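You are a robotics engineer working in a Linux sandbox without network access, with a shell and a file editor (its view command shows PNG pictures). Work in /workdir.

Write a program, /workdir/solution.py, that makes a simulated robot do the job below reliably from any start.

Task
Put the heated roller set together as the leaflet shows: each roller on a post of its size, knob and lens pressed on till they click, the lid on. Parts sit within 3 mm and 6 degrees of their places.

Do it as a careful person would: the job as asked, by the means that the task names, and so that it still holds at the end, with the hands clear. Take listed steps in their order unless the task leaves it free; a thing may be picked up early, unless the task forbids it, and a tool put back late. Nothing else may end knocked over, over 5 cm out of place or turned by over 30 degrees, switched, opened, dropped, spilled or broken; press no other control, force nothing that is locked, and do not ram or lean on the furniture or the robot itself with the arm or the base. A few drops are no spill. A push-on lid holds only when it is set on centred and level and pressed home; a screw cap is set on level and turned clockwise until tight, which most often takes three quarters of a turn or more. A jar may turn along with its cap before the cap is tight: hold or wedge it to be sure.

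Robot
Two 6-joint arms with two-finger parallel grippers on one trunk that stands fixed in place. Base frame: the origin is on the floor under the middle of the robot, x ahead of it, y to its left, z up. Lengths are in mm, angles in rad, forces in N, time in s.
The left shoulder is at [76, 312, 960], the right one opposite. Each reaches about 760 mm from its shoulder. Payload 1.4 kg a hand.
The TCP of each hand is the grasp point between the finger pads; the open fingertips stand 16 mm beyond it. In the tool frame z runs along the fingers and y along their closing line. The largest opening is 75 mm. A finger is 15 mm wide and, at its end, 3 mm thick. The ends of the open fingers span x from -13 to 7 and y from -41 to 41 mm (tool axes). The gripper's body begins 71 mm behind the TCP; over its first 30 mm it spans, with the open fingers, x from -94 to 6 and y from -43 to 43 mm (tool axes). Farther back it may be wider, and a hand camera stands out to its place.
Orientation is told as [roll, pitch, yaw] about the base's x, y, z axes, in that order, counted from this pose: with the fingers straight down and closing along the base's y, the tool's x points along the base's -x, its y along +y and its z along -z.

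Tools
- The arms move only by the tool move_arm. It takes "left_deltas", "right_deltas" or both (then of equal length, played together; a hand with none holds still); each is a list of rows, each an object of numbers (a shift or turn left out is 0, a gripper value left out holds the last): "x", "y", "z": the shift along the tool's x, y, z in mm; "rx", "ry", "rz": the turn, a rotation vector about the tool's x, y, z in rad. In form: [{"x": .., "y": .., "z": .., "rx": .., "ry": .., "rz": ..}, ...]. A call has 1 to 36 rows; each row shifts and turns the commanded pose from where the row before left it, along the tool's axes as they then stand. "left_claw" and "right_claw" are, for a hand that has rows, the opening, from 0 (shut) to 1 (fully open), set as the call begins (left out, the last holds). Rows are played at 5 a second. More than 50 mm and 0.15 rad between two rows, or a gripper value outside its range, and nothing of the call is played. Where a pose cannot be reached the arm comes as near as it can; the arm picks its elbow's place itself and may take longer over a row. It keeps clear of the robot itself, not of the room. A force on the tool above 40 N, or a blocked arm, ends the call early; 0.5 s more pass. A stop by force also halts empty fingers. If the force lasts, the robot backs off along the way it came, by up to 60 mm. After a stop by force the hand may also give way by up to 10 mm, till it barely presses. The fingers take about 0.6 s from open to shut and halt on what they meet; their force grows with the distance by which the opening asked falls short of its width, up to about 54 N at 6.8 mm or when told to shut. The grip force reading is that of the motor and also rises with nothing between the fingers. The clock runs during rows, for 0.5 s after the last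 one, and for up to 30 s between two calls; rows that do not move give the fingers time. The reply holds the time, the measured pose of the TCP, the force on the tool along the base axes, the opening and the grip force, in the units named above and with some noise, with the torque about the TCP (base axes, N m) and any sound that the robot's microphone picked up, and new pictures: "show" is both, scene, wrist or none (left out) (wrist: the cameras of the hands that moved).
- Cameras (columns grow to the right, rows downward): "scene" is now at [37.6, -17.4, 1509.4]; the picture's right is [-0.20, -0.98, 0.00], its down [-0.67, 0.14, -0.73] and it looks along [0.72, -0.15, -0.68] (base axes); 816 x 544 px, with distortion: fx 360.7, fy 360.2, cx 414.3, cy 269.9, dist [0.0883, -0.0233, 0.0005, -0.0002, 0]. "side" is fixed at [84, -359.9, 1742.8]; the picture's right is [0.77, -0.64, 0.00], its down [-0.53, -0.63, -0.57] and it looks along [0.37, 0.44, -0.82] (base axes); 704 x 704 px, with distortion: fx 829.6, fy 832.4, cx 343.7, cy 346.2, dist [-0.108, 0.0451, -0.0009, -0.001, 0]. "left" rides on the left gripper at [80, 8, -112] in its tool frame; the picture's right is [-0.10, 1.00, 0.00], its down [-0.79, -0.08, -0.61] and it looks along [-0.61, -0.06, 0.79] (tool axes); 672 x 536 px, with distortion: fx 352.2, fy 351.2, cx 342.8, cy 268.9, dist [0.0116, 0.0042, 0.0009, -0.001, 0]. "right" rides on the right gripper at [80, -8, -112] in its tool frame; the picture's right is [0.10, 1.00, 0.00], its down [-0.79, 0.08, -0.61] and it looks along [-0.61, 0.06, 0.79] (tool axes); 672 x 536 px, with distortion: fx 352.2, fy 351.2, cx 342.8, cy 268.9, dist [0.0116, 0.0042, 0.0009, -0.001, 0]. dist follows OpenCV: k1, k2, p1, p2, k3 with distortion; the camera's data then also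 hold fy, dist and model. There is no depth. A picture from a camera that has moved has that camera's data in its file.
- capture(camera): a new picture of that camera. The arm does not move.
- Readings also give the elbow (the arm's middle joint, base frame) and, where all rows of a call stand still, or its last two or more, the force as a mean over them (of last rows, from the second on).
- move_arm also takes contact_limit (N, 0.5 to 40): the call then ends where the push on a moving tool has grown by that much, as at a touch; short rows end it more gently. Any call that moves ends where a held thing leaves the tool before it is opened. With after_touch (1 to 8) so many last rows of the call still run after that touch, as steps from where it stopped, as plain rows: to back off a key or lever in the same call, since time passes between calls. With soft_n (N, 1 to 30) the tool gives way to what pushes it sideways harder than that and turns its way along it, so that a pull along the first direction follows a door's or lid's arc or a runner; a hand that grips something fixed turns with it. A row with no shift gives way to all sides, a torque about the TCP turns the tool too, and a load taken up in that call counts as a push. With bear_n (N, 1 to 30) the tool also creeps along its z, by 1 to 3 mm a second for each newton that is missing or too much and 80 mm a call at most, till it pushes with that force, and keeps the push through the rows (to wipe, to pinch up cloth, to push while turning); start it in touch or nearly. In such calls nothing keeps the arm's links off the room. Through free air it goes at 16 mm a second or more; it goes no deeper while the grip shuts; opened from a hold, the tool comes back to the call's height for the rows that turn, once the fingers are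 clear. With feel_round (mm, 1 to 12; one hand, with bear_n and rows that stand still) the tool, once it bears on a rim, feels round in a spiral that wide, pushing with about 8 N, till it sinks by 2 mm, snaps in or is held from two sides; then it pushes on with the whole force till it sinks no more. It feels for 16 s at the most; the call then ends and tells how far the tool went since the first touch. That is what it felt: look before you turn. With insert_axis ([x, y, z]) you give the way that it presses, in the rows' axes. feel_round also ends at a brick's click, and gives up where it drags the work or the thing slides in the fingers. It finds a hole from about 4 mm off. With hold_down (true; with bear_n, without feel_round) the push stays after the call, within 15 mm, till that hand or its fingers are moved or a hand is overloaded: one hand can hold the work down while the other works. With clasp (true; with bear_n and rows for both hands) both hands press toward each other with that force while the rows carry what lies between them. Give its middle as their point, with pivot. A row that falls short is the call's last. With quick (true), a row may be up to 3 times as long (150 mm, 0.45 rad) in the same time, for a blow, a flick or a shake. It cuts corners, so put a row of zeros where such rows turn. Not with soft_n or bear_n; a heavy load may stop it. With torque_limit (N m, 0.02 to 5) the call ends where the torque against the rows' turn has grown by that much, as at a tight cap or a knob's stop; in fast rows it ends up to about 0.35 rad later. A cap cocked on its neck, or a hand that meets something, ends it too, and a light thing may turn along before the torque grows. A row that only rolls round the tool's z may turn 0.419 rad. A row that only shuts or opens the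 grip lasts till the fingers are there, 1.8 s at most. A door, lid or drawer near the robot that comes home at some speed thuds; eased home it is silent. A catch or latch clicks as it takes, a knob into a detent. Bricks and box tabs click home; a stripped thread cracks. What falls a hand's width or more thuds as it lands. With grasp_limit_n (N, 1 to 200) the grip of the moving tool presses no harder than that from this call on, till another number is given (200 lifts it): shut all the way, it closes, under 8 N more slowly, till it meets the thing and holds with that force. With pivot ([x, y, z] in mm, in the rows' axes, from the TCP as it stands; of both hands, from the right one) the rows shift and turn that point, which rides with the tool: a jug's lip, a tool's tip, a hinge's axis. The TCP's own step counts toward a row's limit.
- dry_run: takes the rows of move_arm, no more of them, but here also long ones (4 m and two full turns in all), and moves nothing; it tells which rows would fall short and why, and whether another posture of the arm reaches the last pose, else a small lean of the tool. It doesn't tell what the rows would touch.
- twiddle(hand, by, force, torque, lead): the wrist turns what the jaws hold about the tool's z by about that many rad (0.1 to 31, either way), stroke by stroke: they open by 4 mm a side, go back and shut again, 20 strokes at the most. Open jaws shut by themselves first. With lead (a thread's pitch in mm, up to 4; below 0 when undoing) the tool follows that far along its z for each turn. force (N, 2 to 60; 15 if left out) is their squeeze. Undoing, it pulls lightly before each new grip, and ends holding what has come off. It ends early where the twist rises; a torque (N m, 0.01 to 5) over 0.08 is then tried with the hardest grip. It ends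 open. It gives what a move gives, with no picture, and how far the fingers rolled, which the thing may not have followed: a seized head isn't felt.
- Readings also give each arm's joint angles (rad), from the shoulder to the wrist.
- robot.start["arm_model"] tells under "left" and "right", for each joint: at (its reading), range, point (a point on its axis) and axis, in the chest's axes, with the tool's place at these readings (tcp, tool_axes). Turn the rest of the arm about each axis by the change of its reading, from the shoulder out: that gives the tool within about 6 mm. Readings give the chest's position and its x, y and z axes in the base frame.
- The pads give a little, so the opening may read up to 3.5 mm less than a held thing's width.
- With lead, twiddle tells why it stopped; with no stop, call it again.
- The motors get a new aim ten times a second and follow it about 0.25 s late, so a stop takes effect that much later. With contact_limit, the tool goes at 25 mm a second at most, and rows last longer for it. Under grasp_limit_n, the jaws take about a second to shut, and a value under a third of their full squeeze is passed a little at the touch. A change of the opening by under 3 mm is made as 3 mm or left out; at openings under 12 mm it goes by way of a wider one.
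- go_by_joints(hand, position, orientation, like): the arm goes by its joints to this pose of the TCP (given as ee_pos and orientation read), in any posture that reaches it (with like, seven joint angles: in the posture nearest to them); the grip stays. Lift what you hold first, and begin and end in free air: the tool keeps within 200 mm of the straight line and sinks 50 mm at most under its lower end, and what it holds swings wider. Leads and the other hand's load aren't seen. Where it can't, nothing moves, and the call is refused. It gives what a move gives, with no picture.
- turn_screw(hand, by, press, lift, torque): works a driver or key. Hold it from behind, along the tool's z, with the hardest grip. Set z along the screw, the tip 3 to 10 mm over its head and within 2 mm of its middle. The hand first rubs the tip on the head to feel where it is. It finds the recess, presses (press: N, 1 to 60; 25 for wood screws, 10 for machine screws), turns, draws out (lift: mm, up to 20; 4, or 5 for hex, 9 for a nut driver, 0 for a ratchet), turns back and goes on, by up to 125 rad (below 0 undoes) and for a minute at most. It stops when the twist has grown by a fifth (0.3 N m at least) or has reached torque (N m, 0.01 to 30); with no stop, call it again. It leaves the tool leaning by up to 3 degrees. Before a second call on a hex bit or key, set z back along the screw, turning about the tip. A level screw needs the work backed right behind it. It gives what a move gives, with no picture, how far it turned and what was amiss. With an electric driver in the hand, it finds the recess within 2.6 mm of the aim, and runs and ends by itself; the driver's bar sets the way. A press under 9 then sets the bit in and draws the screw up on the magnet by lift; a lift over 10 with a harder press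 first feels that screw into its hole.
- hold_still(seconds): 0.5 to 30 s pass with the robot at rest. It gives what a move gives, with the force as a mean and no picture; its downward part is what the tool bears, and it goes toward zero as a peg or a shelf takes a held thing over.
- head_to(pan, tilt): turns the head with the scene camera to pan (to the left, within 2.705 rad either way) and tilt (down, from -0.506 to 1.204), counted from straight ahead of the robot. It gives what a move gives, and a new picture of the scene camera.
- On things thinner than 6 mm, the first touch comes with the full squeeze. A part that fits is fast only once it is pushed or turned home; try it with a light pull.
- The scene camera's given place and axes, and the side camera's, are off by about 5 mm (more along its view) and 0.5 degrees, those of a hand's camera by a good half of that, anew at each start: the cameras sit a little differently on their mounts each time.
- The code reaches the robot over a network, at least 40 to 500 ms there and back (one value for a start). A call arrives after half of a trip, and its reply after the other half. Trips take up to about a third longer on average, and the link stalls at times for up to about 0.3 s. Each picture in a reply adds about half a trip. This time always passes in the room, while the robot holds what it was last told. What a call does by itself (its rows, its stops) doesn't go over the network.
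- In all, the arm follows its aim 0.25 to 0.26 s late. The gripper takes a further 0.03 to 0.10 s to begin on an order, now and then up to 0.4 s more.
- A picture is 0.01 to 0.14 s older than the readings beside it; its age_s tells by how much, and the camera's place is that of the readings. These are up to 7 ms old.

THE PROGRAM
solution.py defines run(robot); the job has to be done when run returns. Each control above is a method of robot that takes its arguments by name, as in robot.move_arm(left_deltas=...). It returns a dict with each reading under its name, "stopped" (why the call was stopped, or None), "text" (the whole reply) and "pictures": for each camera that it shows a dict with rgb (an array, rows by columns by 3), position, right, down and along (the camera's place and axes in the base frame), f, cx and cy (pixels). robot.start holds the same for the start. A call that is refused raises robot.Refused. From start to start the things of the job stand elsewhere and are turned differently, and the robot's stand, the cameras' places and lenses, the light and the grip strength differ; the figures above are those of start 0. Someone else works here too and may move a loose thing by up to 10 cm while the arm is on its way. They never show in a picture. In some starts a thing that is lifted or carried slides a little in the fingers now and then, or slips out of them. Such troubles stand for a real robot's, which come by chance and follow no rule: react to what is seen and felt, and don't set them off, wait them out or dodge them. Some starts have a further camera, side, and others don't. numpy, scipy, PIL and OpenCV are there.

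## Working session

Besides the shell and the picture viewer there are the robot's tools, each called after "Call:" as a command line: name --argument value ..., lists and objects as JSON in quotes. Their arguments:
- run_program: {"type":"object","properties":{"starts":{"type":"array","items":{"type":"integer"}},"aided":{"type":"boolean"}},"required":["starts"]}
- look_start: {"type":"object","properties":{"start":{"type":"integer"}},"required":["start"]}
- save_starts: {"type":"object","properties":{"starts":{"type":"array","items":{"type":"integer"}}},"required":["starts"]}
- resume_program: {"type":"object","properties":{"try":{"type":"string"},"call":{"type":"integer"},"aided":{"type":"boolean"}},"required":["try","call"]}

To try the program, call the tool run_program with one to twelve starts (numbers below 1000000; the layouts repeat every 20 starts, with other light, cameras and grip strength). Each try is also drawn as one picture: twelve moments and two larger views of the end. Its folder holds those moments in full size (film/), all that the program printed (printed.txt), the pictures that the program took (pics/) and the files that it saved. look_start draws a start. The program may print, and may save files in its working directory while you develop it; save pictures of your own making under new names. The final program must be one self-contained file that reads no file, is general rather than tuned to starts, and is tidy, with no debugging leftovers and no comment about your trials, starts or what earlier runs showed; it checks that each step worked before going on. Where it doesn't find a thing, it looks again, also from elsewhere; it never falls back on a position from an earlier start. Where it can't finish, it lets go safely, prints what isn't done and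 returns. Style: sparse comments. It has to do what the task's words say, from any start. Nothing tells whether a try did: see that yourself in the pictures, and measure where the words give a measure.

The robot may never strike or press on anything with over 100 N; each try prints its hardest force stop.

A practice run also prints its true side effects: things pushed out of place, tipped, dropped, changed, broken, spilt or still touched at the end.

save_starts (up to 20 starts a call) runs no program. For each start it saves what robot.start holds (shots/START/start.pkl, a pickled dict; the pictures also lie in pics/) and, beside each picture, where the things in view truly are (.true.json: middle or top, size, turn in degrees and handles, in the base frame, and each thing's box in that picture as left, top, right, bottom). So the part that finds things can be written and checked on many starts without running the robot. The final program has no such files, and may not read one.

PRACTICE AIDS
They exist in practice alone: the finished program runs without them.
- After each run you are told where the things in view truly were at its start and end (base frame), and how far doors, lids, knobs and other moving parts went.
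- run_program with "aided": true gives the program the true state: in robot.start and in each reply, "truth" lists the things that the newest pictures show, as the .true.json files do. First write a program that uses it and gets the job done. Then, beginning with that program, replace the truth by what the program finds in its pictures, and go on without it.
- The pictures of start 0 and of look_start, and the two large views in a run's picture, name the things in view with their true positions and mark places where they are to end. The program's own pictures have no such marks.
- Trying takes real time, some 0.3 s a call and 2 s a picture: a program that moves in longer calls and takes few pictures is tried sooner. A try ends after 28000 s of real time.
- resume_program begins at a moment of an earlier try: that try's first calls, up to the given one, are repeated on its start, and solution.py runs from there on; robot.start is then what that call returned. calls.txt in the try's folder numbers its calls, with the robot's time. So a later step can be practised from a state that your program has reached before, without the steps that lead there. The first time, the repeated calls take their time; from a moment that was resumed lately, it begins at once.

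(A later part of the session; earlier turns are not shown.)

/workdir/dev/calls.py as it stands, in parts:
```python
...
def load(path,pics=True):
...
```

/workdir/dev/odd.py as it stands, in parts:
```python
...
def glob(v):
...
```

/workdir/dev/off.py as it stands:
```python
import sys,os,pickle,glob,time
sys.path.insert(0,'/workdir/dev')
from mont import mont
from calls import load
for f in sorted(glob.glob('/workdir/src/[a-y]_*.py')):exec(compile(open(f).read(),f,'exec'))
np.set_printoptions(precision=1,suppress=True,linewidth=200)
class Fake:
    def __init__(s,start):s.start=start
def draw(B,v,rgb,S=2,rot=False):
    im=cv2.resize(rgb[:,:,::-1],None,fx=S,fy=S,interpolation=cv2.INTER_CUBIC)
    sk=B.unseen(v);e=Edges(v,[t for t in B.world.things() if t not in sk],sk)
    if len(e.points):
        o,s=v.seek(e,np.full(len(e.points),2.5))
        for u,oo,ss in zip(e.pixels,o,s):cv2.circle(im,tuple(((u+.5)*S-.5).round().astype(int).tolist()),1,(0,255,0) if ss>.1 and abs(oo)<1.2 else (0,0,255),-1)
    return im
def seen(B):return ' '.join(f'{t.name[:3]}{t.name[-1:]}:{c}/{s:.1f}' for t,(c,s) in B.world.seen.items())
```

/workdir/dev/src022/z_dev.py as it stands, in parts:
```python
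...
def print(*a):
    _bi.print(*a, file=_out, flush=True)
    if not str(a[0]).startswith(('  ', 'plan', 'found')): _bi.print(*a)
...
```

Call:
run_program --starts '[38,39,41,36,42,43]' --aided true

```text
start 38: the program ran to its end; ended at 874 s after 355 calls; force stops 0; side effects: none; picture: runs/029_start38/film.png
truly, at the start (base frame, mm): large roller middle [503.0, 257.0, 779.0], turned 180.0 degrees; large roller middle [503.0, 187.0, 779.0], turned 180.0 degrees; medium roller middle [503.0, 119.0, 779.0], turned 180.0 degrees; medium roller middle [503.0, 55.0, 779.0], turned 180.0 degrees; small roller middle [503.0, -45.0, 779.0], turned 180.0 degrees; small roller middle [503.0, -103.0, 779.0], turned 180.0 degrees; pin cup middle [503.0, -197.0, 774.0], turned 180.0 degrees; roller lid middle [661.0, -110.0, 793.0], turned -90.0 degrees; heat knob middle [553.0, -140.0, 757.0], turned 180.0 degrees; lamp lens middle [563.0, -200.0, 758.0], turned 180.0 degrees; green work board middle [575.0, 25.0, 744.0], turned -90.0 degrees; roller heater middle [638.0, 160.0, 791.0], turned -90.0 degrees
truly, at the end (base frame, mm): large roller middle [625.0, 228.0, 815.0], turned 178.0 degrees; large roller middle [684.0, 228.0, 815.0], turned -170.0 degrees; medium roller middle [625.0, 178.0, 815.0], turned -159.0 degrees; medium roller middle [685.0, 178.0, 815.0], turned 33.0 degrees; small roller middle [685.0, 134.0, 815.0], turned -147.0 degrees; small roller middle [625.0, 134.0, 815.0], turned -143.0 degrees; pin cup middle [655.0, 90.0, 810.0], turned -119.0 degrees; roller lid middle [654.0, 159.0, 829.0], turned -90.0 degrees; heat knob middle [573.0, 100.0, 793.0], turned -159.0 degrees; lamp lens middle [573.0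, 235.0, 794.0], turned -129.0 degrees
Trying again: the medium roller has slipped out.
The roller set is put together.
calls 355 clock 873.7 real 976 cpu 143

start 39: the program ran to its end; ended at 660 s after 308 calls; force stops 0; side effects: none; picture: runs/029_start39/film.png
truly, at the start (base frame, mm): large roller middle [503.0, 257.0, 779.0], turned 180.0 degrees; large roller middle [503.0, 187.0, 779.0], turned 180.0 degrees; medium roller middle [503.0, 119.0, 779.0], turned 180.0 degrees; medium roller middle [503.0, 55.0, 779.0], turned 180.0 degrees; small roller middle [503.0, -45.0, 779.0], turned 180.0 degrees; small roller middle [503.0, -103.0, 779.0], turned 180.0 degrees; pin cup middle [503.0, -197.0, 774.0], turned 180.0 degrees; roller lid middle [661.0, -110.0, 793.0], turned -90.0 degrees; heat knob middle [553.0, -140.0, 757.0], turned 180.0 degrees; lamp lens middle [563.0, -200.0, 758.0], turned 180.0 degrees; green work board middle [575.0, 25.0, 744.0], turned -90.0 degrees; roller heater middle [638.0, 160.0, 791.0], turned -90.0 degrees
truly, at the end (base frame, mm): large roller middle [625.0, 227.0, 815.0], turned 178.0 degrees; large roller middle [684.0, 228.0, 815.0], turned -174.0 degrees; medium roller middle [685.0, 178.0, 815.0], turned -158.0 degrees; medium roller middle [625.0, 178.0, 815.0], turned -152.0 degrees; small roller middle [685.0, 134.0, 815.0], turned -146.0 degrees; small roller middle [625.0, 134.0, 815.0], turned -143.0 degrees; pin cup middle [654.0, 90.0, 810.0], turned -106.0 degrees; roller lid middle [654.0, 159.0, 829.0], turned -90.0 degrees; heat knob middle [573.0, 100.0, 793.0], turned -159.0 degrees; lamp lens middle [573.0, 235.0, 794.0], turned -130.0 degrees
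The roller set is put together.
calls 308 clock 660.0 real 778 cpu 121

start 41: the program ran to its end; ended at 691 s after 305 calls; force stops 0; side effects: none; picture: runs/029_start41/film.png
truly, at the start (base frame, mm): large roller middle [503.0, 257.0, 779.0], turned 180.0 degrees; large roller middle [503.0, 187.0, 779.0], turned 180.0 degrees; medium roller middle [503.0, 119.0, 779.0], turned 180.0 degrees; medium roller middle [503.0, 55.0, 779.0], turned 180.0 degrees; small roller middle [503.0, -45.0, 779.0], turned 180.0 degrees; small roller middle [503.0, -103.0, 779.0], turned 180.0 degrees; pin cup middle [503.0, -197.0, 774.0], turned 180.0 degrees; roller lid middle [661.0, -110.0, 793.0], turned -90.0 degrees; heat knob middle [553.0, -140.0, 757.0], turned 180.0 degrees; lamp lens middle [563.0, -200.0, 758.0], turned 180.0 degrees; green work board middle [575.0, 25.0, 744.0], turned -90.0 degrees; roller heater middle [638.0, 160.0, 791.0], turned -90.0 degrees
truly, at the end (base frame, mm): large roller middle [624.0, 228.0, 815.0], turned 178.0 degrees; large roller middle [685.0, 228.0, 815.0], turned -172.0 degrees; medium roller middle [624.0, 178.0, 815.0], turned -160.0 degrees; medium roller middle [685.0, 178.0, 815.0], turned -146.0 degrees; small roller middle [685.0, 134.0, 815.0], turned -148.0 degrees; small roller middle [625.0, 134.0, 815.0], turned -143.0 degrees; pin cup middle [655.0, 90.0, 810.0], turned -124.0 degrees; roller lid middle [655.0, 160.0, 829.0], turned -90.0 degrees; heat knob middle [573.0, 100.0, 793.0], turned -159.0 degrees; lamp lens middle [574.0, 235.0, 794.0], turned -130.0 degrees
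The roller set is put together.
calls 305 clock 691.0 real 792 cpu 125

start 36: the program ran to its end; ended at 658 s after 307 calls; force stops 0; side effects: none; picture: runs/029_start36/film.png
truly, at the start (base frame, mm): large roller middle [503.0, 257.0, 779.0], turned 180.0 degrees; large roller middle [503.0, 187.0, 779.0], turned 180.0 degrees; medium roller middle [503.0, 119.0, 779.0], turned 180.0 degrees; medium roller middle [503.0, 55.0, 779.0], turned 180.0 degrees; small roller middle [503.0, -45.0, 779.0], turned 180.0 degrees; small roller middle [503.0, -103.0, 779.0], turned 180.0 degrees; pin cup middle [503.0, -197.0, 774.0], turned 180.0 degrees; roller lid middle [661.0, -110.0, 793.0], turned -90.0 degrees; heat knob middle [553.0, -140.0, 757.0], turned 180.0 degrees; lamp lens middle [563.0, -200.0, 758.0], turned 180.0 degrees; green work board middle [575.0, 25.0, 744.0], turned -90.0 degrees; roller heater middle [638.0, 160.0, 791.0], turned -90.0 degrees
truly, at the end (base frame, mm): large roller middle [685.0, 227.0, 815.0], turned 179.0 degrees; large roller middle [624.0, 228.0, 815.0], turned -174.0 degrees; medium roller middle [685.0, 178.0, 815.0], turned -159.0 degrees; medium roller middle [625.0, 178.0, 815.0], turned -153.0 degrees; small roller middle [684.0, 134.0, 815.0], turned -147.0 degrees; small roller middle [625.0, 133.0, 815.0], turned -143.0 degrees; pin cup middle [655.0, 89.0, 810.0], turned -106.0 degrees; roller lid middle [655.0, 160.0, 829.0], turned -90.0 degrees; heat knob middle [573.0, 100.0, 793.0], turned -160.0 degrees; lamp lens middle [574.0, 235.0, 794.0], turned -129.0 degrees
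The roller set is put together.
calls 307 clock 657.7 real 738 cpu 116

start 42: the program ran to its end; ended at 712 s after 314 calls; force stops 0; side effects: none; picture: runs/029_start42/film.png
truly, at the start (base frame, mm): large roller middle [503.0, 257.0, 779.0], turned 180.0 degrees; large roller middle [503.0, 187.0, 779.0], turned 180.0 degrees; medium roller middle [503.0, 119.0, 779.0], turned 180.0 degrees; medium roller middle [503.0, 55.0, 779.0], turned 180.0 degrees; small roller middle [503.0, -45.0, 779.0], turned 180.0 degrees; small roller middle [503.0, -103.0, 779.0], turned 180.0 degrees; pin cup middle [503.0, -197.0, 774.0], turned 180.0 degrees; roller lid middle [661.0, -110.0, 793.0], turned -90.0 degrees; heat knob middle [553.0, -140.0, 757.0], turned 180.0 degrees; lamp lens middle [563.0, -200.0, 758.0], turned 180.0 degrees; roller heater middle [638.0, 160.0, 791.0], turned -90.0 degrees; green work board middle [575.0, 25.0, 744.0], turned -90.0 degrees
truly, at the end (base frame, mm): large roller middle [624.0, 228.0, 815.0], turned 178.0 degrees; large roller middle [684.0, 228.0, 815.0], turned -173.0 degrees; medium roller middle [685.0, 178.0, 815.0], turned -159.0 degrees; medium roller middle [625.0, 178.0, 815.0], turned -153.0 degrees; small roller middle [685.0, 134.0, 815.0], turned -146.0 degrees; small roller middle [625.0, 134.0, 815.0], turned -143.0 degrees; pin cup middle [655.0, 90.0, 810.0], turned -121.0 degrees; roller lid middle [654.0, 160.0, 829.0], turned -90.0 degrees; heat knob middle [574.0, 100.0, 793.0], turned -160.0 degrees; lamp lens middle [573.0, 235.0, 794.0], turned -132.0 degrees
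The roller set is put together.
calls 314 clock 711.4 real 799 cpu 114

start 43: the program ran to its end; ended at 745 s after 306 calls; force stops 0; side effects: none; picture: runs/029_start43/film.png
truly, at the start (base frame, mm): large roller middle [503.0, 257.0, 779.0], turned 180.0 degrees; large roller middle [503.0, 187.0, 779.0], turned 180.0 degrees; medium roller middle [503.0, 119.0, 779.0], turned 180.0 degrees; medium roller middle [503.0, 55.0, 779.0], turned 180.0 degrees; small roller middle [503.0, -45.0, 779.0], turned 180.0 degrees; small roller middle [503.0, -103.0, 779.0], turned 180.0 degrees; pin cup middle [503.0, -197.0, 774.0], turned 180.0 degrees; roller lid middle [661.0, -110.0, 793.0], turned -90.0 degrees; heat knob middle [553.0, -140.0, 757.0], turned 180.0 degrees; lamp lens middle [563.0, -200.0, 758.0], turned 180.0 degrees; hair towel middle [576.0, 576.0, 763.0], its own corners [[556.0, 567.0, 745.0], [682.0, 479.0, 748.0], [667.0, 660.0, 745.0], [465.0, 712.0, 745.0]], 33% lying open
truly, at the end (base frame, mm): large roller middle [684.0, 228.0, 815.0], turned -180.0 degrees; large roller middle [625.0, 228.0, 815.0], turned -174.0 degrees; medium roller middle [685.0, 178.0, 815.0], turned -159.0 degrees; medium roller middle [625.0, 178.0, 815.0], turned -153.0 degrees; small roller middle [625.0, 134.0, 815.0], turned -148.0 degrees; small roller middle [685.0, 134.0, 815.0], turned -133.0 degrees; pin cup middle [654.0, 90.0, 810.0], turned -107.0 degrees; roller lid middle [654.0, 159.0, 829.0], turned -90.0 degrees; heat knob middle [573.0, 100.0, 793.0], turned -160.0 degrees; lamp lens middle [574.0, 235.0, 794.0], turned -132.0 degrees; hair towel middle [576.0, 576.0, 763.0], its own corners [[556.0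, 567.0, 745.0], [682.0, 479.0, 748.0], [667.0, 660.0, 745.0], [465.0, 712.0, 745.0]], 33% lying open
The roller set is put together.
calls 306 clock 745.2 real 804 cpu 116
```

View /workdir/runs/028_start36/film.png

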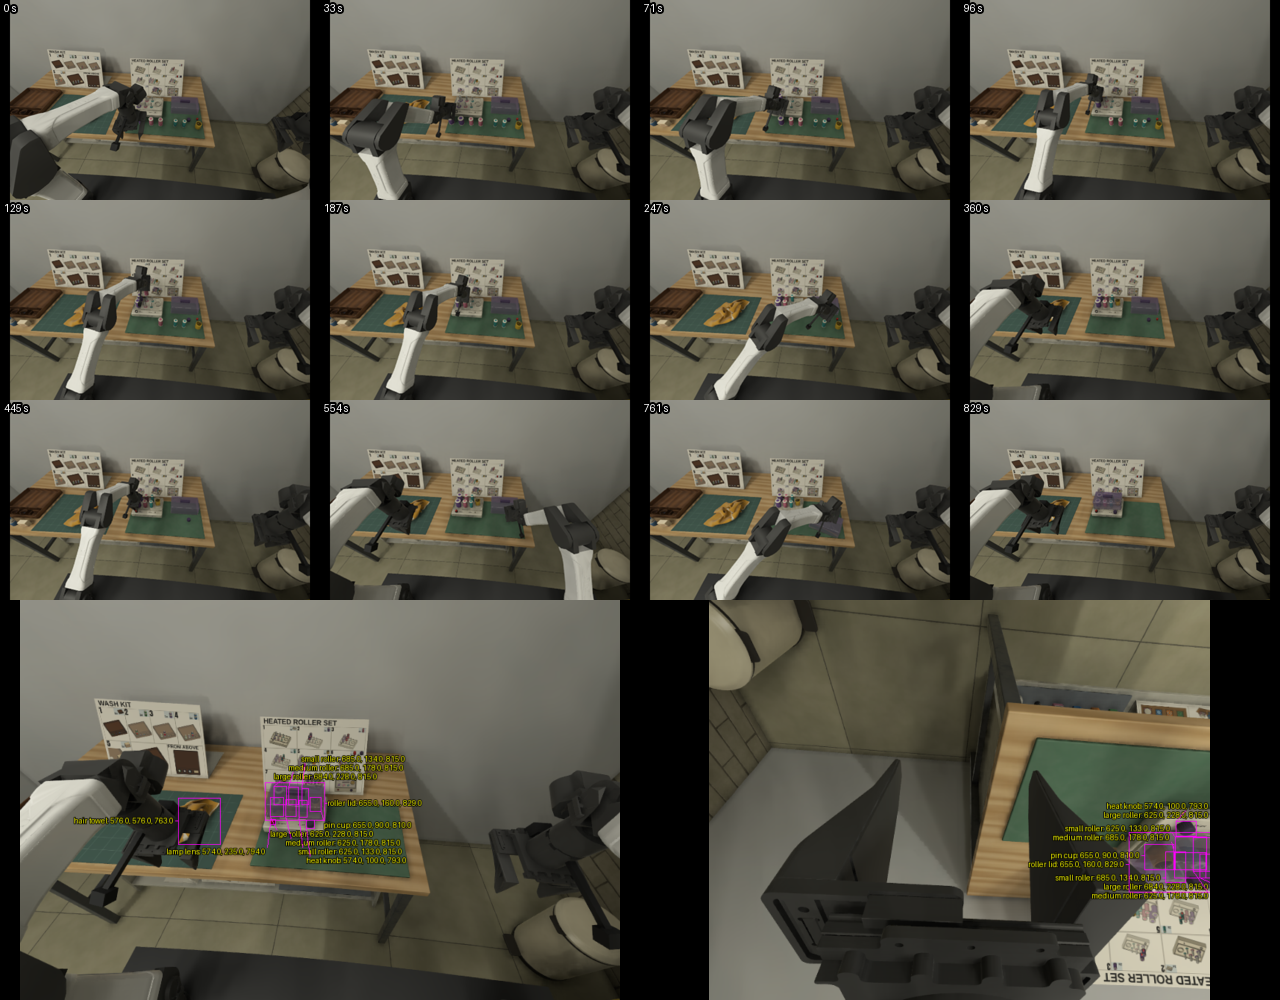

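```bash
cd /workdir; ls runs/028_start36/pics | grep png | tr '\n' ' '; echo; cat runs/028_start36/pics/004_left.json; cat dev/mont.py; grep -n -B12 -A30 'slipped' runs/029_start38/log.txt | cut -c1-220
```

```text
000_left.png 000_right.png 000_scene.png 000_side.png 004_left.png 008_right.png 012_left.png 015_left.png 019_left.png 022_left.png 025_left.png 036_left.png 039_left.png 041_left.png 045_left.png 048_left.png 051_left.png 062_left.png 065_left.png 067_left.png 071_left.png 074_left.png 077_left.png 087_left.png 090_left.png 092_left.png 096_left.png 098_left.png 102_left.png 111_left.png 114_left.png 116_left.png 119_left.png 122_left.png 125_left.png 128_left.png 137_left.png 140_left.png 142_left.png 145_left.png 148_left.png 151_left.png 160_left.png 163_left.png 165_left.png 169_left.png 172_left.png 175_left.png 180_left.png 188_left.png 192_right.png 194_right.png 197_right.png 199_right.png 206_right.png 210_left.png 212_left.png 215_left.png 217_left.png 222_left.png 228_left.png 233_left.png 241_left.png 243_left.png 245_left.png 248_left.png 261_left.png 264_left.png 267_left.png 269_left.png 275_left.png 277_left.png 285_left.png 288_right.png 290_right.png 294_right.png 296_right.png 299_right.png 305_right.png 310_right.png 318_right.png 321_left.png 326_left.png 328_left.png 335_left.png 339_right.png 341_right.png 344_right.png 346_right.png 352_right.png 356_left.png 358_left.png 361_right.png 363_right.png 366_right.png 369_right.png 371_right.png 377_right.png 380_left.png 382_left.png 384_left.png 388_left.png 391_right.png 394_right.png 398_right.png 402_right.png 409_right.png 413_right.png 417_right.png 
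{"position": [254.7, 162.3, 1081.5], "right": [0.2905, 0.9562, 0.0372], "down": [0.4414, -0.1684, 0.8813], "along": [0.849, -0.2396, -0.471], "f": 352.2, "cx": 342.8, "cy": 268.9, "fy": 351.2, "dist": [0.0116, 0.0042, 0.0009, -0.001, 0], "model": "radial", "age_s": 0.04}import sys,cv2,numpy as np
def mont(ims,out,cols=2,rot=False,labels=None):
    h=max(i.shape[0] for i in ims);w=max(i.shape[1] for i in ims)
    rows=(len(ims)+cols-1)//cols
    M=np.zeros((rows*h,cols*w,3),np.uint8)
    for k,i in enumerate(ims):
        if rot:i=i[::-1,::-1]
        i=np.ascontiguousarray(i)
        if labels: cv2.putText(i,str(labels[k]),(3,14),0,.5,(0,0,255),1)
        M[k//cols*h:k//cols*h+i.shape[0],k%cols*w:k%cols*w+i.shape[1]]=i
    cv2.imwrite(out,M,[1,93])
if __name__=='__main__':
    out=sys.argv[1];cols=int(sys.argv[2]);fs=sys.argv[3:]
    mont([cv2.imread(f) for f in fs],out,cols,True,[f.split('/')[-1] for f in fs])
31-    down [-1.5  0.3 -1.7] [ 0.3 -0.2] [ 1.2 -0.1  4.6]
32-    look #50 l [5.3 6.1 1.2 0.2 0.8 2.1] [0.6 0.7 1.2] hea:77/0.9 lar:50/0.9 lar:118/0.9 lid:42/0.9
33-    seated? [ 0.2 -0.1  0.3] [-0.   0.1] -4.1 (np.int64(118), np.float64(0.940677966101695))
34-    seated? [ 0.2 -0.1  0.3] [-0.   0.1] -4.1 (np.int64(118), np.float64(0.940677966101695))
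35-plan medium roller left 3.5 [ 48.  -28.8  -0.2] False
36-    look #52 l [ 5.7  6.3 -0.7  0.1  0.5  2.7] [0.4 1.  0.3] hea:30/1.0 med:93/1.0 med:59/1.0 sma:54/1.0 sma:45/1.0 pin:43/1.0 kno:6/1.0 lid:138/0.9
37-    look #54 l [ 5.4  5.  -0.8  0.3  0.5  2.9] [ 0.1 -0.2  0.4] med:84/1.0 med:88/1.0 sma:56/1.0 sma:46/1.0 pin:45/1.0 kno:5/1.0 lid:124/0.9
38-    align [0.5 0.3 1.9] None
39-    grasp miss [-0.1 -0.3  0. ]
40-    opening 29.1
41-    look #57 l [ 4.7  5.5 -1.2  0.1  0.6  2.9] [-0.4  0.3  0.2] med:78/1.0 med:105/1.0 sma:59/1.0 sma:49/1.0 pin:45/0.9 kno:5/1.0 lid:76/1.0
42-   #58 STOPPED stopped in row 7 (left hand): the held thing left the tool; the commanded pose is now the measured one
43:Trying again: the medium roller has slipped out.
44-    look #60 l [ 3.4  6.5 -0.5  0.2  0.3  2.3] [-1.   1.6  0.2] hea:53/0.9 lar:26/1.0 lar:43/0.8 med:71/0.9 sma:13/1.0 sma:27/1.0 pin:39/0.9 lid:51/1.0
45-      try medium roller [454.4  84.9 748. ] False 79.0 0.32
46-      try medium roller [454.4  84.9 748. ] False 79.0 0.32
47-      try medium roller [456.1  83.7 748. ] False 80.0 0.24
48-      try medium roller [492.6  58.8 763.8] 146 75.0 0.93
49-      try medium roller [441.7  93.3 763.8] -34 52.0 0.9
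50-      try medium roller [492.7  58.8 763.8] 146 75.0 0.92
51-      try medium roller [441.7  93.3 763.8] -34 52.0 0.92
52-      try medium roller [441.7  93.3 763.8] -34 52.0 0.92
53-      try medium roller [492.7  58.8 763.8] 146 75.0 0.92
54-    look #63 r [ 4.1 -1.3  1.5  0.1  0.7  1.4] [ 0.5 -0.6  1.1] hea:67/0.9 lar:8/0.6 lar:23/1.0 med:65/1.0 med:56/1.0 sma:71/0.9 sma:40/0.9 kno:6/0.7 lid:122/0.6
55-plan medium roller left 13.8 [-48.  -34.   71.4] (array([460. , 297. , 763.7]), -109)
56-    look #66 l [ 4.9  7.4 -2.  -0.2  0.6  2.3] [-0.3  1.7 -0. ] med:110/0.8 med:78/1.0 sma:40/0.9 sma:41/1.0 pin:41/1.0 kno:6/1.0 lid:102/1.0
57-    look #68 l [ 4.7  7.5 -2.3 -0.2  0.6  2.3] [-0.5  1.8 -0.2] med:118/0.9 med:80/1.0 sma:33/1.0 sma:40/1.0 pin:39/1.0 kno:5/1.0 lid:99/0.9
58-    align [-0.4  1.2 -0.9] 0.1
59-    grasp miss [-1.4  0.1 -0.4]
60-    opening 28.5
61-    look #71 l [ 4.6  7.9 -2.8 -0.2  0.6  2.4] [-0.6  2.2 -0.5] med:91/0.9 med:82/1.0 sma:28/1.0 sma:38/1.0 pin:47/1.0 kno:6/1.0
62-    look #74 l [-1.2  7.2  0.7 -1.2  0.2  2.8] [-1.1  0.1 -0.6] hea:35/0.7 lar:24/1.0 med:91/0.9 | err [-0.3 -1.2  0.1] tilt 90/90.1
63-    down [-0.7  1.  -0.9] [-18.2 -54. ] [-0.6  0.9  4.8]
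64-    look #80 l [-0.2  8.4  0.2 -1.5  0.2  2.9] [-0.2  0.6 -0.9] hea:34/0.8 lar:26/1.0 med:117/0.9
65-plan medium roller left 7.3 [  60.  -108.6   -0.2] False
66-    look #83 l [ 0.6 -1.7  0.3  1.1 -0.3  2.4] [-1.5 -0.3 -0.4] hea:20/0.3 med:89/1.0
67-    look #85 l [ 1.6 -1.9  0.7  1.2 -0.5  2.2] [-0.6 -0.3 -0.1] hea:20/0.3 med:99/0.9 med:3/1.0
68-    align [-0.5  1.2  0.3] -0.2
69-    grasp miss [-0.9  0.7 -0.4]
70-    opening 29.4
71-    look #88 l [ 1.9 -2.3  1.   1.5 -0.6  2.3] [-0.4 -0.5  0.1] med:100/0.9 med:15/0.9
72-    look #91 l [ 4.4  8.2 -1.  -0.   0.4  3. ] [ 0.6  0.3 -0.1] lar:61/1.0 lar:19/1.0 med:101/0.9 | err [-1.4  0.6 -0.6] tilt 2/2.5
73-    look #94 l [ 3.7  8.6 -0.9 -0.1  0.5  3. ] [0.1 0.7 0.2] lar:23/0.9 lar:48/1.0 med:100/0.9 | err [-0.9  0.2 -0.2] tilt 0/0.4
```

```bash
cd /workdir; P=runs/028_start36/pics; python3 dev/mont.py v/a.jpg 3 $P/310_right.png $P/318_right.png $P/339_right.png $P/341_right.png $P/344_right.png $P/346_right.png $P/352_right.png $P/356_left.png $P/358_left.png; python3 - <<'E'
import json,glob
for f in sorted(glob.glob('/workdir/runs/028_start36/pics/*.json')):
    j=json.load(open(f));print(f[-15:-5],[round(x) for x in j['position']],end=' | ')
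E
```

```text
s/000_left [208, 176, 1090] | /000_right [190, -458, 1137] | /000_scene [36, 7, 1503] | s/000_side [324, 413, 1667] | s/004_left [255, 162, 1082] | /008_right [257, -162, 1076] | s/012_left [370, 278, 874] | s/015_left [369, 280, 849] | s/019_left [368, 281, 817] | s/022_left [549, 255, 924] | s/025_left [552, 253, 908] | s/036_left [552, 255, 889] | s/039_left [381, 230, 901] | s/041_left [381, 229, 878] | s/045_left [382, 229, 847] | s/048_left [498, 256, 954] | s/051_left [500, 257, 940] | s/062_left [501, 258, 925] | s/065_left [381, 185, 863] | s/067_left [382, 183, 840] | s/071_left [381, 182, 808] | s/074_left [548, 192, 915] | s/077_left [549, 195, 898] | s/087_left [549, 194, 880] | s/090_left [399, 131, 899] | s/092_left [398, 130, 879] | s/096_left [396, 128, 847] | s/098_left [496, 195, 951] | s/102_left [496, 196, 937] | s/111_left [495, 194, 922] | s/114_left [403, 50, 860] | s/116_left [404, 50, 841] | s/119_left [405, 52, 810] | s/122_left [550, 160, 919] | s/125_left [551, 160, 902] | s/128_left [552, 159, 901] | s/137_left [551, 159, 887] | s/140_left [417, -2, 890] | s/142_left [416, -3, 870] | s/145_left [416, -2, 840] | s/148_left [496, 164, 946] | s/151_left [495, 161, 930] | s/160_left [495, 160, 916] | s/163_left [419, -82, 833] | s/165_left [423, -84, 814] | s/169_left [423, -83, 779] | s/172_left [528, 41, 841] | s/175_left [527, 42, 826] | s/180_left [526, 40, 829] | s/188_left [527, 40, 851] | /192_right [447, -238, 877] | /194_right [442, -238, 854] | /197_right [442, -238, 831] | /199_right [414, -51, 850] | /206_right [418, -53, 869] | s/210_left [417, 104, 888] | s/212_left [419, 106, 870] | s/215_left [418, 107, 850] | s/217_left [461, 265, 912] | s/222_left [462, 261, 900] | s/228_left [462, 261, 899] | s/233_left [463, 262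, 899] | s/241_left [464, 261, 924] | s/243_left [474, 259, 922] | s/245_left [471, 260, 906] | s/248_left [469, 260, 908] | s/261_left [473, 259, 930] | s/264_left [385, 263, 1010] | s/267_left [462, 258, 906] | s/269_left [459, 263, 891] | s/275_left [460, 263, 896] | s/277_left [460, 263, 896] | s/285_left [458, 264, 922] | /288_right [423, -197, 824] | /290_right [425, -197, 805] | /294_right [423, -196, 782] | /296_right [470, 4, 851] | /299_right [470, 1, 832] | /305_right [471, 0, 834] | /310_right [470, 0, 833] | /318_right [470, 1, 852] | s/321_left [472, 154, 900] | s/326_left [464, 157, 890] | s/328_left [465, 156, 890] | s/335_left [465, 158, 917] | /339_right [522, -121, 897] | /341_right [520, -122, 876] | /344_right [519, -120, 855] | /346_right [368, -72, 868] | /352_right [374, -70, 899] | s/356_left [382, -53, 897] | s/358_left [401, 228, 1072] | /361_right [466, -85, 923] | /363_right [464, -87, 899] | /366_right [461, -89, 896] | /369_right [462, -89, 875] | /371_right [375, -78, 890] | /377_right [376, -78, 920] | s/380_left [380, -55, 899] | s/382_left [381, -53, 879] | s/384_left [381, -49, 878] | s/388_left [382, -50, 855] | /391_right [428, -108, 1048] | /394_right [428, -108, 1048] | /398_right [428, -108, 1049] | /402_right [428, -108, 1049] | /409_right [428, -108, 1049] | /413_right [429, -107, 1049] | /417_right [429, -107, 1049] | 
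```

View /workdir/v/a.jpg

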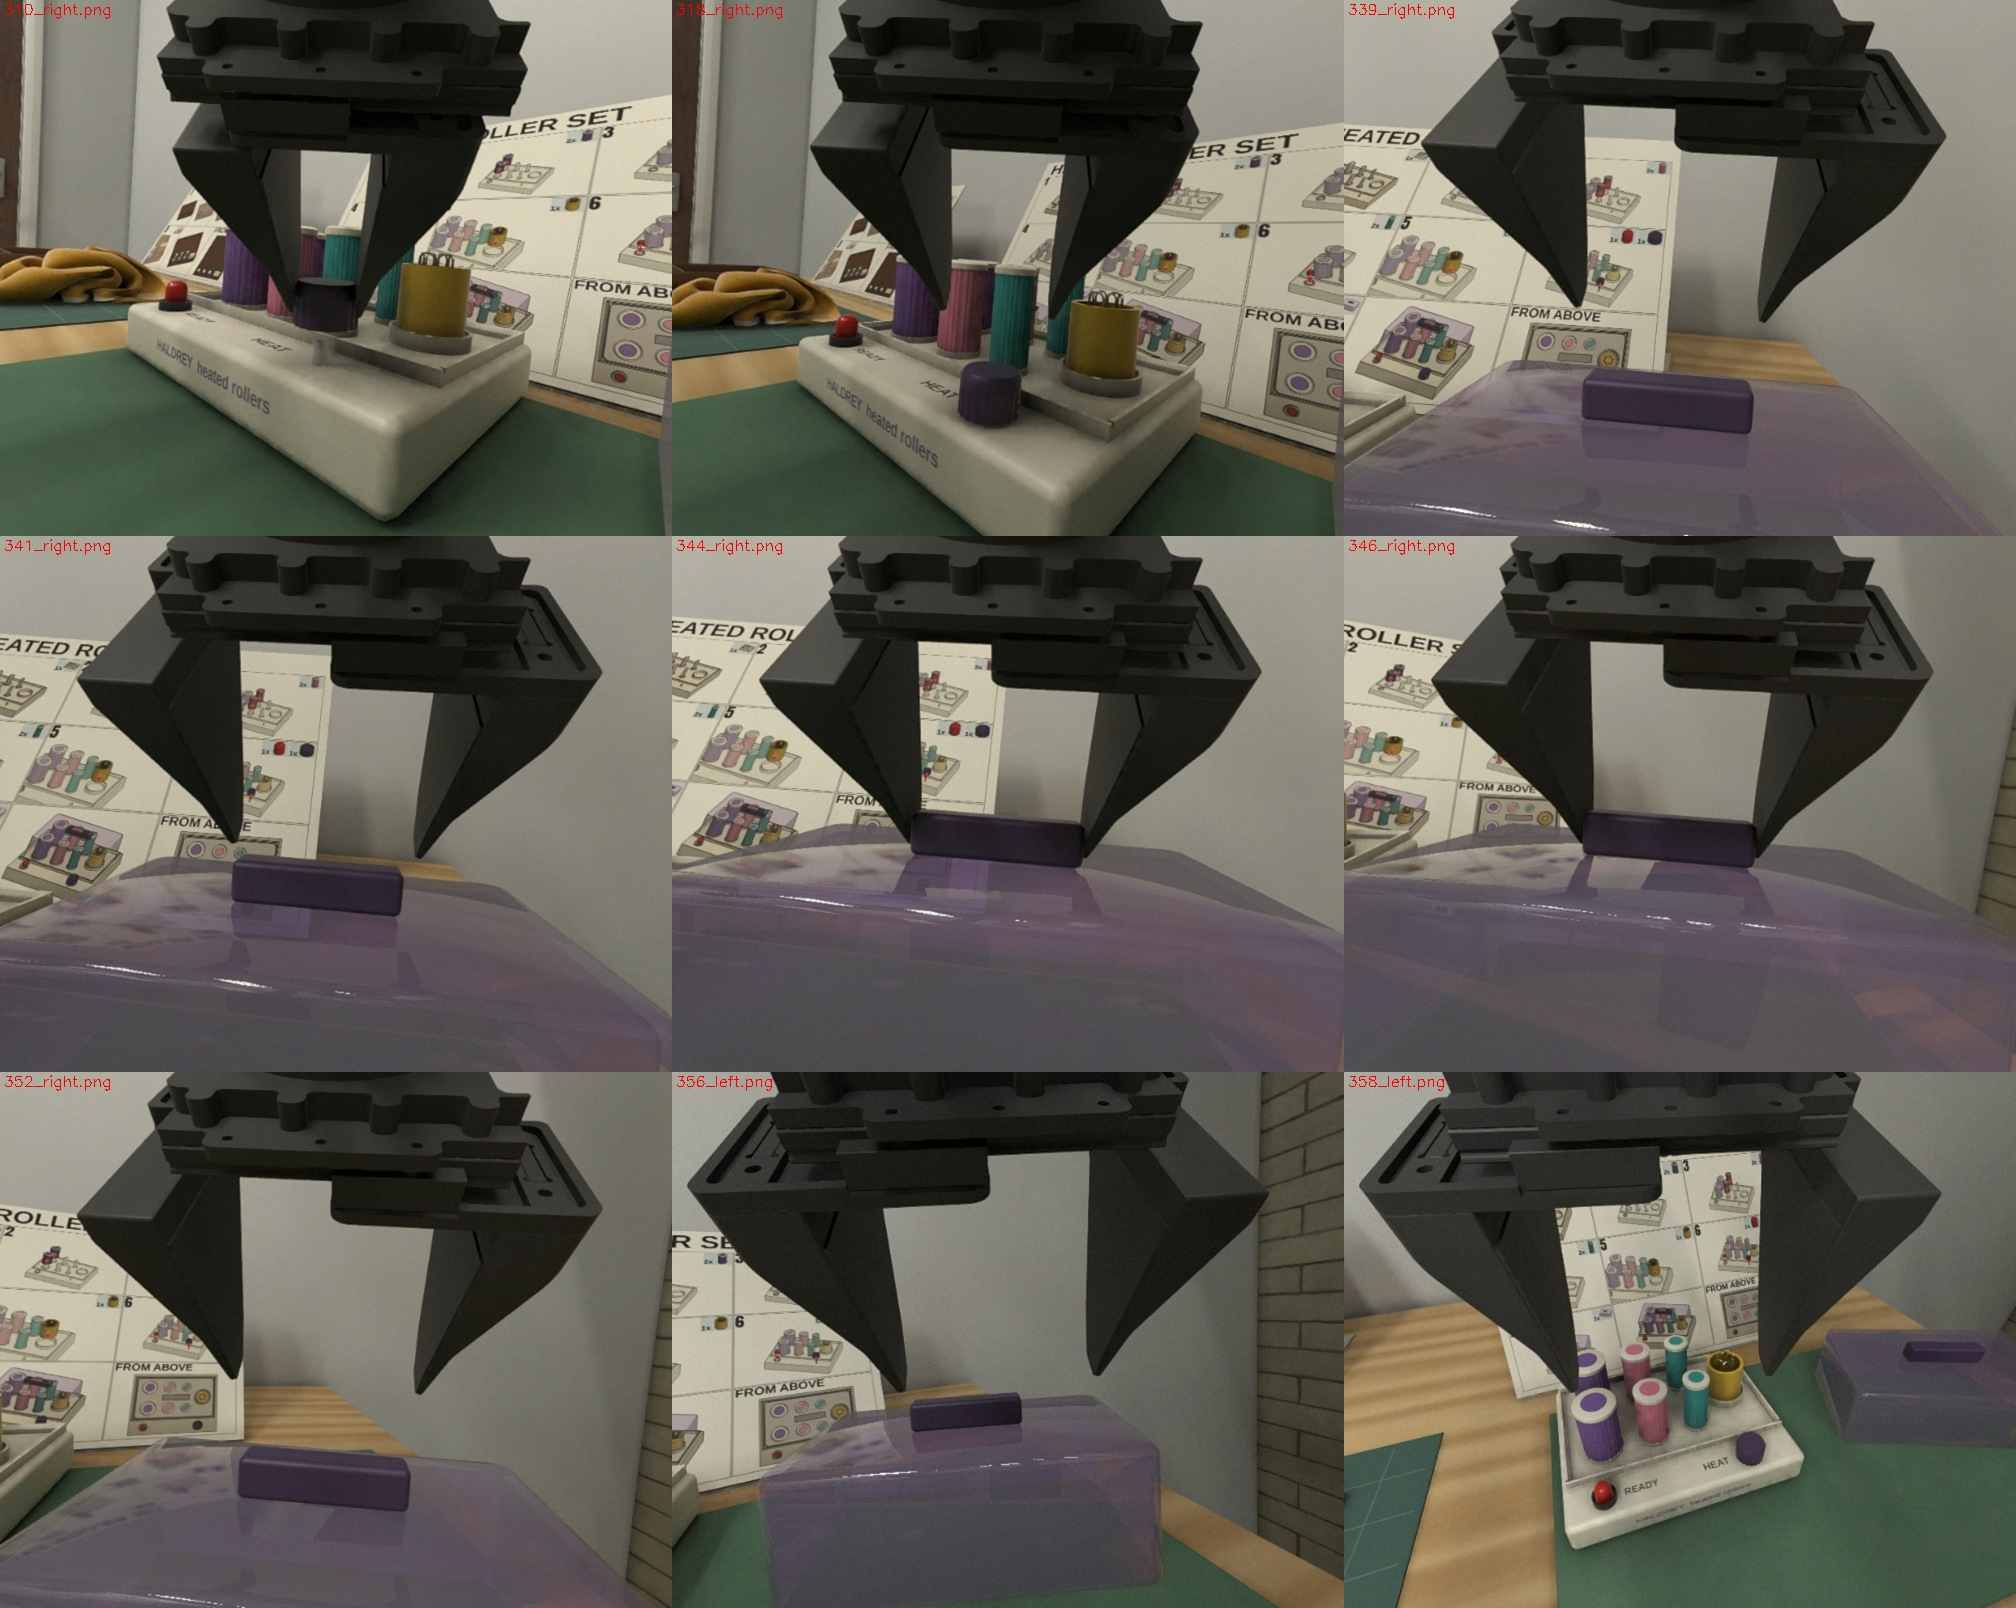

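```bash
cd /workdir; cat dev/p4.py; echo ----; cat dev/ly.py; echo ----; cat dev/res.py; echo ---; cat dev/ed.py; grep -h -A3 'DROP \(lens\|knob\)' runs/026_*/log.txt | cut -c1-200; grep -H 'GAVE\|notice' runs/026_*/log.txt runs/029*/log.txt | cut -c1-200
```

```text
"""coverage of the planner for lying parts"""
from off import *
dev_look=lambda *a:None
J=Job(Fake(pickle.load(open('/workdir/shots/0/start.pkl','rb'))));W=J.world
for h in J.hands:h.drift()
W.put(J.table,None,pose(UP*748),0);W.put(J.heater,J.table,pose((638,160,0)),0)
XY=[(503,257),(503,187),(503,119),(503,55),(503,-45),(503,-103),(503,-197),(563,-200),(553,-140),(661,-110)]
for p,xy in zip(J.parts,XY):W.put(p,J.table,pose((*xy,0)),0)
J.footprints=np.vstack([place(t.pose,t.solids[0].corners) for t in J.obstacles()])[:,:2]
def setup(k):
    order=[1,0,3,2,4,5,6,7,8,9]
    for i,p in enumerate(J.parts):
        W.put(p,J.heater,pose(p.seat),0) if i<k else W.put(p,J.table,pose((*XY[order[i]],0)),0)
    return J.parts[k],vec(*XY[order[k]],0)
def chain(p):
    out=[]
    for _ in range(6):
        try:l,a,b,h,spot=J.plan(p)
        except Trouble:
            why=[np.isfinite(J.holds(h,p,p.pose,p.wide)[:,0]).sum() for h in J.hands]
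            return out+['FAIL',why]
        out.append(f'{h.side[0]}{l/DEG:.0f}')
        if spot is None:return out
        W.put(p,J.table,inv(J.table.pose)@spot,0)
    return out+['LOOP']
if __name__=='__main__':
    import builtins;print=lambda *a:None
    g=np.random.default_rng(int(sys.argv[1]))
    for n in range(int(sys.argv[2])):
        k=int(g.integers(6));p,o=setup(k)
        while 1:
            yaw=g.uniform(-180,180);c=o+turn(UP*yaw*DEG)@(g.uniform(10,40),0,0)+np.r_[g.normal(0,15,2),0]
            W.put(p,J.table,upright(c,yaw*DEG)@p.on_side,0)
            if c[0]>440 and J.gap(place(p.pose,p.skin),J.obstacles(p)).min()>0:break
        gap=J.gap(place(p.pose,p.skin),J.obstacles(p)).min()
        t=time.time();builtins.print(k,c[:2].round(),round(yaw),'gap',round(gap),chain(p),round(time.time()-t),flush=True)
----
"""find(fallen) at logged looks: ly.py RUN part n n ..."""
exec(open('/workdir/dev/off.py').read())
def dev_look(*a):pass
def states(name):
    S=[];f=open(f'/workdir/runs/{name}/states.pkl','rb')
    while True:
        try:S.append(pickle.load(f))
        except EOFError:return S
def at(name,n,L,S,B):
    s=[s for s in S if s[0]==n][0];W=B.world.frames
    for h in B.hands:h.read(L[n][2])
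    for fr,(nm,known,P,par,T,base) in zip(W,s[2]):fr.known,fr.parent,fr.T=known,W[par] if par>=0 else None,T
    B.world.cov=s[3].astype(float)
    p=dict(L[n][2]['pictures'][s[1]]);rgb=p['rgb']=cv2.imdecode(p['rgb'],1)
    return View(p,getattr(B,s[1]).camera),rgb
if __name__=='__main__':
    name,k=sys.argv[1],int(sys.argv[2]);L=load(f'/workdir/runs/{name}/calls.pkl',False);S=states(name);B=Job(Fake(L[0][2]));ims=[]
    for n in map(int,sys.argv[3:]):
        v,rgb=at(name,n,L,S,B);p=B.parts[k];p.known=False;t=time.time();print('#',n)
        ok=B.find(p,v,True);print(n,ok,ok and (p.at,p.pose[:3,2]),round(time.time()-t,1))
        im=draw(B,v,rgb,2);ims.append(im)
    mont(ims,'/workdir/v/a.jpg',3,True,sys.argv[3:])
----


def _resume(robot):
    """Rebuilds the job's state at a logged look, to go on from there."""
    import glob, sys
    sys.path.insert(0, '/workdir/dev')
    from calls import load
    now = robot.start
    for name, n in RESUME:
        L = load(f'/workdir/runs/{name}/calls.pkl', False)
        if abs(L[n][2]['clock'] - now['clock']) < 1 and norm(vec(*L[n][2]['left_ee_pos']) - now['left_ee_pos']) < 1: break
    else:
        raise SystemExit('no such moment')
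    S = []; f = open(f'/workdir/runs/{name}/states.pkl', 'rb')
    while True:
        try: S.append(_pk.load(f))
        except EOFError: break
    robot.start = L[0][2]; B = Job(robot); W = B.world.frames
    for i in range(1, n + 1):
        _, k, r = L[i]
        for h in B.hands:
            for row in k.get(h.side + '_deltas', []):
                h.command = h.command @ pose([row.get(a, 0) for a in 'xyz'], turn([row.get('r' + a, 0) for a in 'xyz']))
            if r['stopped'] and h.side + '_deltas' in k:
                h.read(r); h.command = h.reading
    def put(s):
        for fr, (nm, known, P, par, T, base) in zip(W, s[2]): fr.known, fr.parent, fr.T = known, W[par] if par >= 0 else None, T
    put([s for s in S if all(x[1] for x in s[2])][0])
    B.footprints = np.vstack([place(t.pose, t.solids[0].corners) for t in B.obstacles()])[:, :2]
    s = [s for s in S if s[0] <= n][-1]; put(s); B.world.cov = s[3].astype(float)
    for h, l in zip(B.hands, s[4]):
        h.read(L[s[0]][2]); h.looked = h.reading; h.load = W[l] if l else None
        h.effect = np.kron(np.eye(2), h.reading[:3, :3].T) @ h.forward(h.q)[1]; h.read(now)
    for p in B.parts: p.offered = p.parent is B.heater; p.done = p.offered and not p.clicks
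    print('resumed', name, n)
    return B


def run(robot):
    job = _resume(robot)
    try: TEST(job)
    except Trouble as t: print('Stopped', t)
---
def sub(f,a,b,cnt=1):
    f='/workdir/src/'+f;s=open(f).read();assert s.count(a)>=1,(f,a);open(f,'w').write(s.replace(a,b,cnt))
def cut(f,a,b,new):
    f='/workdir/src/'+f;s=open(f).read();i=s.index(a);j=s.index(b,i) if b else len(s);open(f,'w').write(s[:i]+new+s[j:])
DROP lens 67 36 20
  landed [([549.0, -185.0, 755.0], 90, -145.0)]
Trying again: the lens has slipped out.
    look #308 r [-21.3  12.5  -4.6  -1.1  -7.1  -2.4] [ 0.2 -1.3 -1.2] med:5/0.8 med:9/1.0 sma:26/1.0 pin:3/1.0 kno:35/1.0 lid:110/1.0
--
DROP knob 53 99 16
  landed [([509.0, -152.0, 757.0], 180, 27.0)]
Trying again: the knob has slipped out.
    look #573 r [-22.7  14.7  -3.8  -1.1  -7.6  -3.1] [ -0.7  -0.1 -11.2] hea:17/0.8 lar:12/1.0 med:10/1.0 len:11/0.4 lid:190/0.9
--
DROP lens 70 29 32
  landed [([594.0, -165.0, 755.0], 92, -8.0)]
Trying again: the lens has slipped out.
    look #370 r [-1.6 -3.5 -0.5 -1.9 -0.9  5.7] [-3.5 -0.5  0.7] lar:1/0.0 lar:3/0.7 med:1/1.0 med:14/1.0 sma:22/0.7 pin:3/1.0 kno:35/0.9 lid:113/0.9
--
DROP knob 22 59 15
  landed [([548.0, -140.0, 757.0], 0, -179.0)]
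Trying again: the knob has slipped out.
    look #419 r [ 0.7 -3.  -1.  -1.7 -0.9  5.8] [-1.  -0.2  0.6] hea:21/1.0 lar:16/0.9 med:8/1.0 len:21/1.0 lid:90/1.0
--
DROP lens 66 327 14
  landed [([573.0, -156.0, 755.0], 90, -161.0)]
Trying again: the lens has slipped out.
    look #355 r [ 15.1 -13.7  -2.9   1.    3.6  -0.6] [-1.3  2.1 -1.1] lar:1/1.0 lar:2/1.0 med:5/1.0 med:14/1.0 sma:22/0.8 pin:2/1.0 kno:35/0.9 lid:153/0.9
--
DROP knob 60 101 10
  landed [([530.0, -133.0, 757.0], 0, -167.0)]
Trying again: the knob has slipped out.
    look #467 r [ 17.5 -15.5  -3.5   1.3   3.5  -0.5] [-1.6  1.1 -3.2] hea:18/0.9 lar:6/1.0 len:10/0.8 lid:116/1.0
--
DROP lens 66 327 14
  landed [([565.0, -160.0, 755.0], 92, 44.0)]
Trying again: the lens has slipped out.
    look #329 r [ 18.7 -13.6  -4.6   0.3   4.5   4.8] [-2.9  0.5 -0.1] lar:1/1.0 lar:3/1.0 med:4/1.0 med:16/1.0 sma:24/0.9 pin:3/1.0 kno:35/0.9 lid:116/0.9
--
DROP knob 60 101 10
  landed [([521.0, -143.0, 761.0], 90, 107.0)]
Trying again: the knob has slipped out.
    look #441 r [ 23.  -14.5  -5.7   0.5   4.3   4.9] [-3.6 -1.8 -7.6] hea:18/0.9 lar:13/1.0 med:4/1.0 len:11/0.7 lid:84/1.0
runs/026_start1/log.txt:     notice lens [0. 0. 0.]
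runs/026_start1/log.txt:GAVE UP the lens has not clicked
runs/026_start1/log.txt:GAVE UP the knob does not go in
runs/026_start1/log.txt:GAVE UP the lid does not go in
runs/026_start11/log.txt:     notice pin cup [0. 0. 0.]
runs/026_start11/log.txt:GAVE UP no hand can take the lens to its place
runs/026_start11/log.txt:     notice lens [0. 0. 0.]
runs/026_start4/log.txt:     notice knob [0. 0. 0.]
runs/026_start4/log.txt:     notice knob [-8.7  1.5  0.3]
runs/026_start6/log.txt:     notice knob [-3.1 -2.6  0.2]
runs/026_start6/log.txt:     notice knob [0. 0. 0.]
runs/026_start6/log.txt:     notice lid [0. 0. 0.]
runs/026_start6/log.txt:     notice lid [0. 0. 0.]
runs/026_start6/log.txt:     notice lid [0. 0. 0.]
runs/026_start6/log.txt:     notice lid [0. 0. 0.]
runs/026_start6/log.txt:     notice lid [0. 0. 0.]
runs/026_start6/log.txt:     notice knob [0. 0. 0.]
runs/026_start6/log.txt:     notice lid [0. 0. 0.]
runs/026_start6/log.txt:     notice lid [0. 0. 0.]
runs/026_start6/log.txt:GAVE UP no hand can take the knob to its place
```

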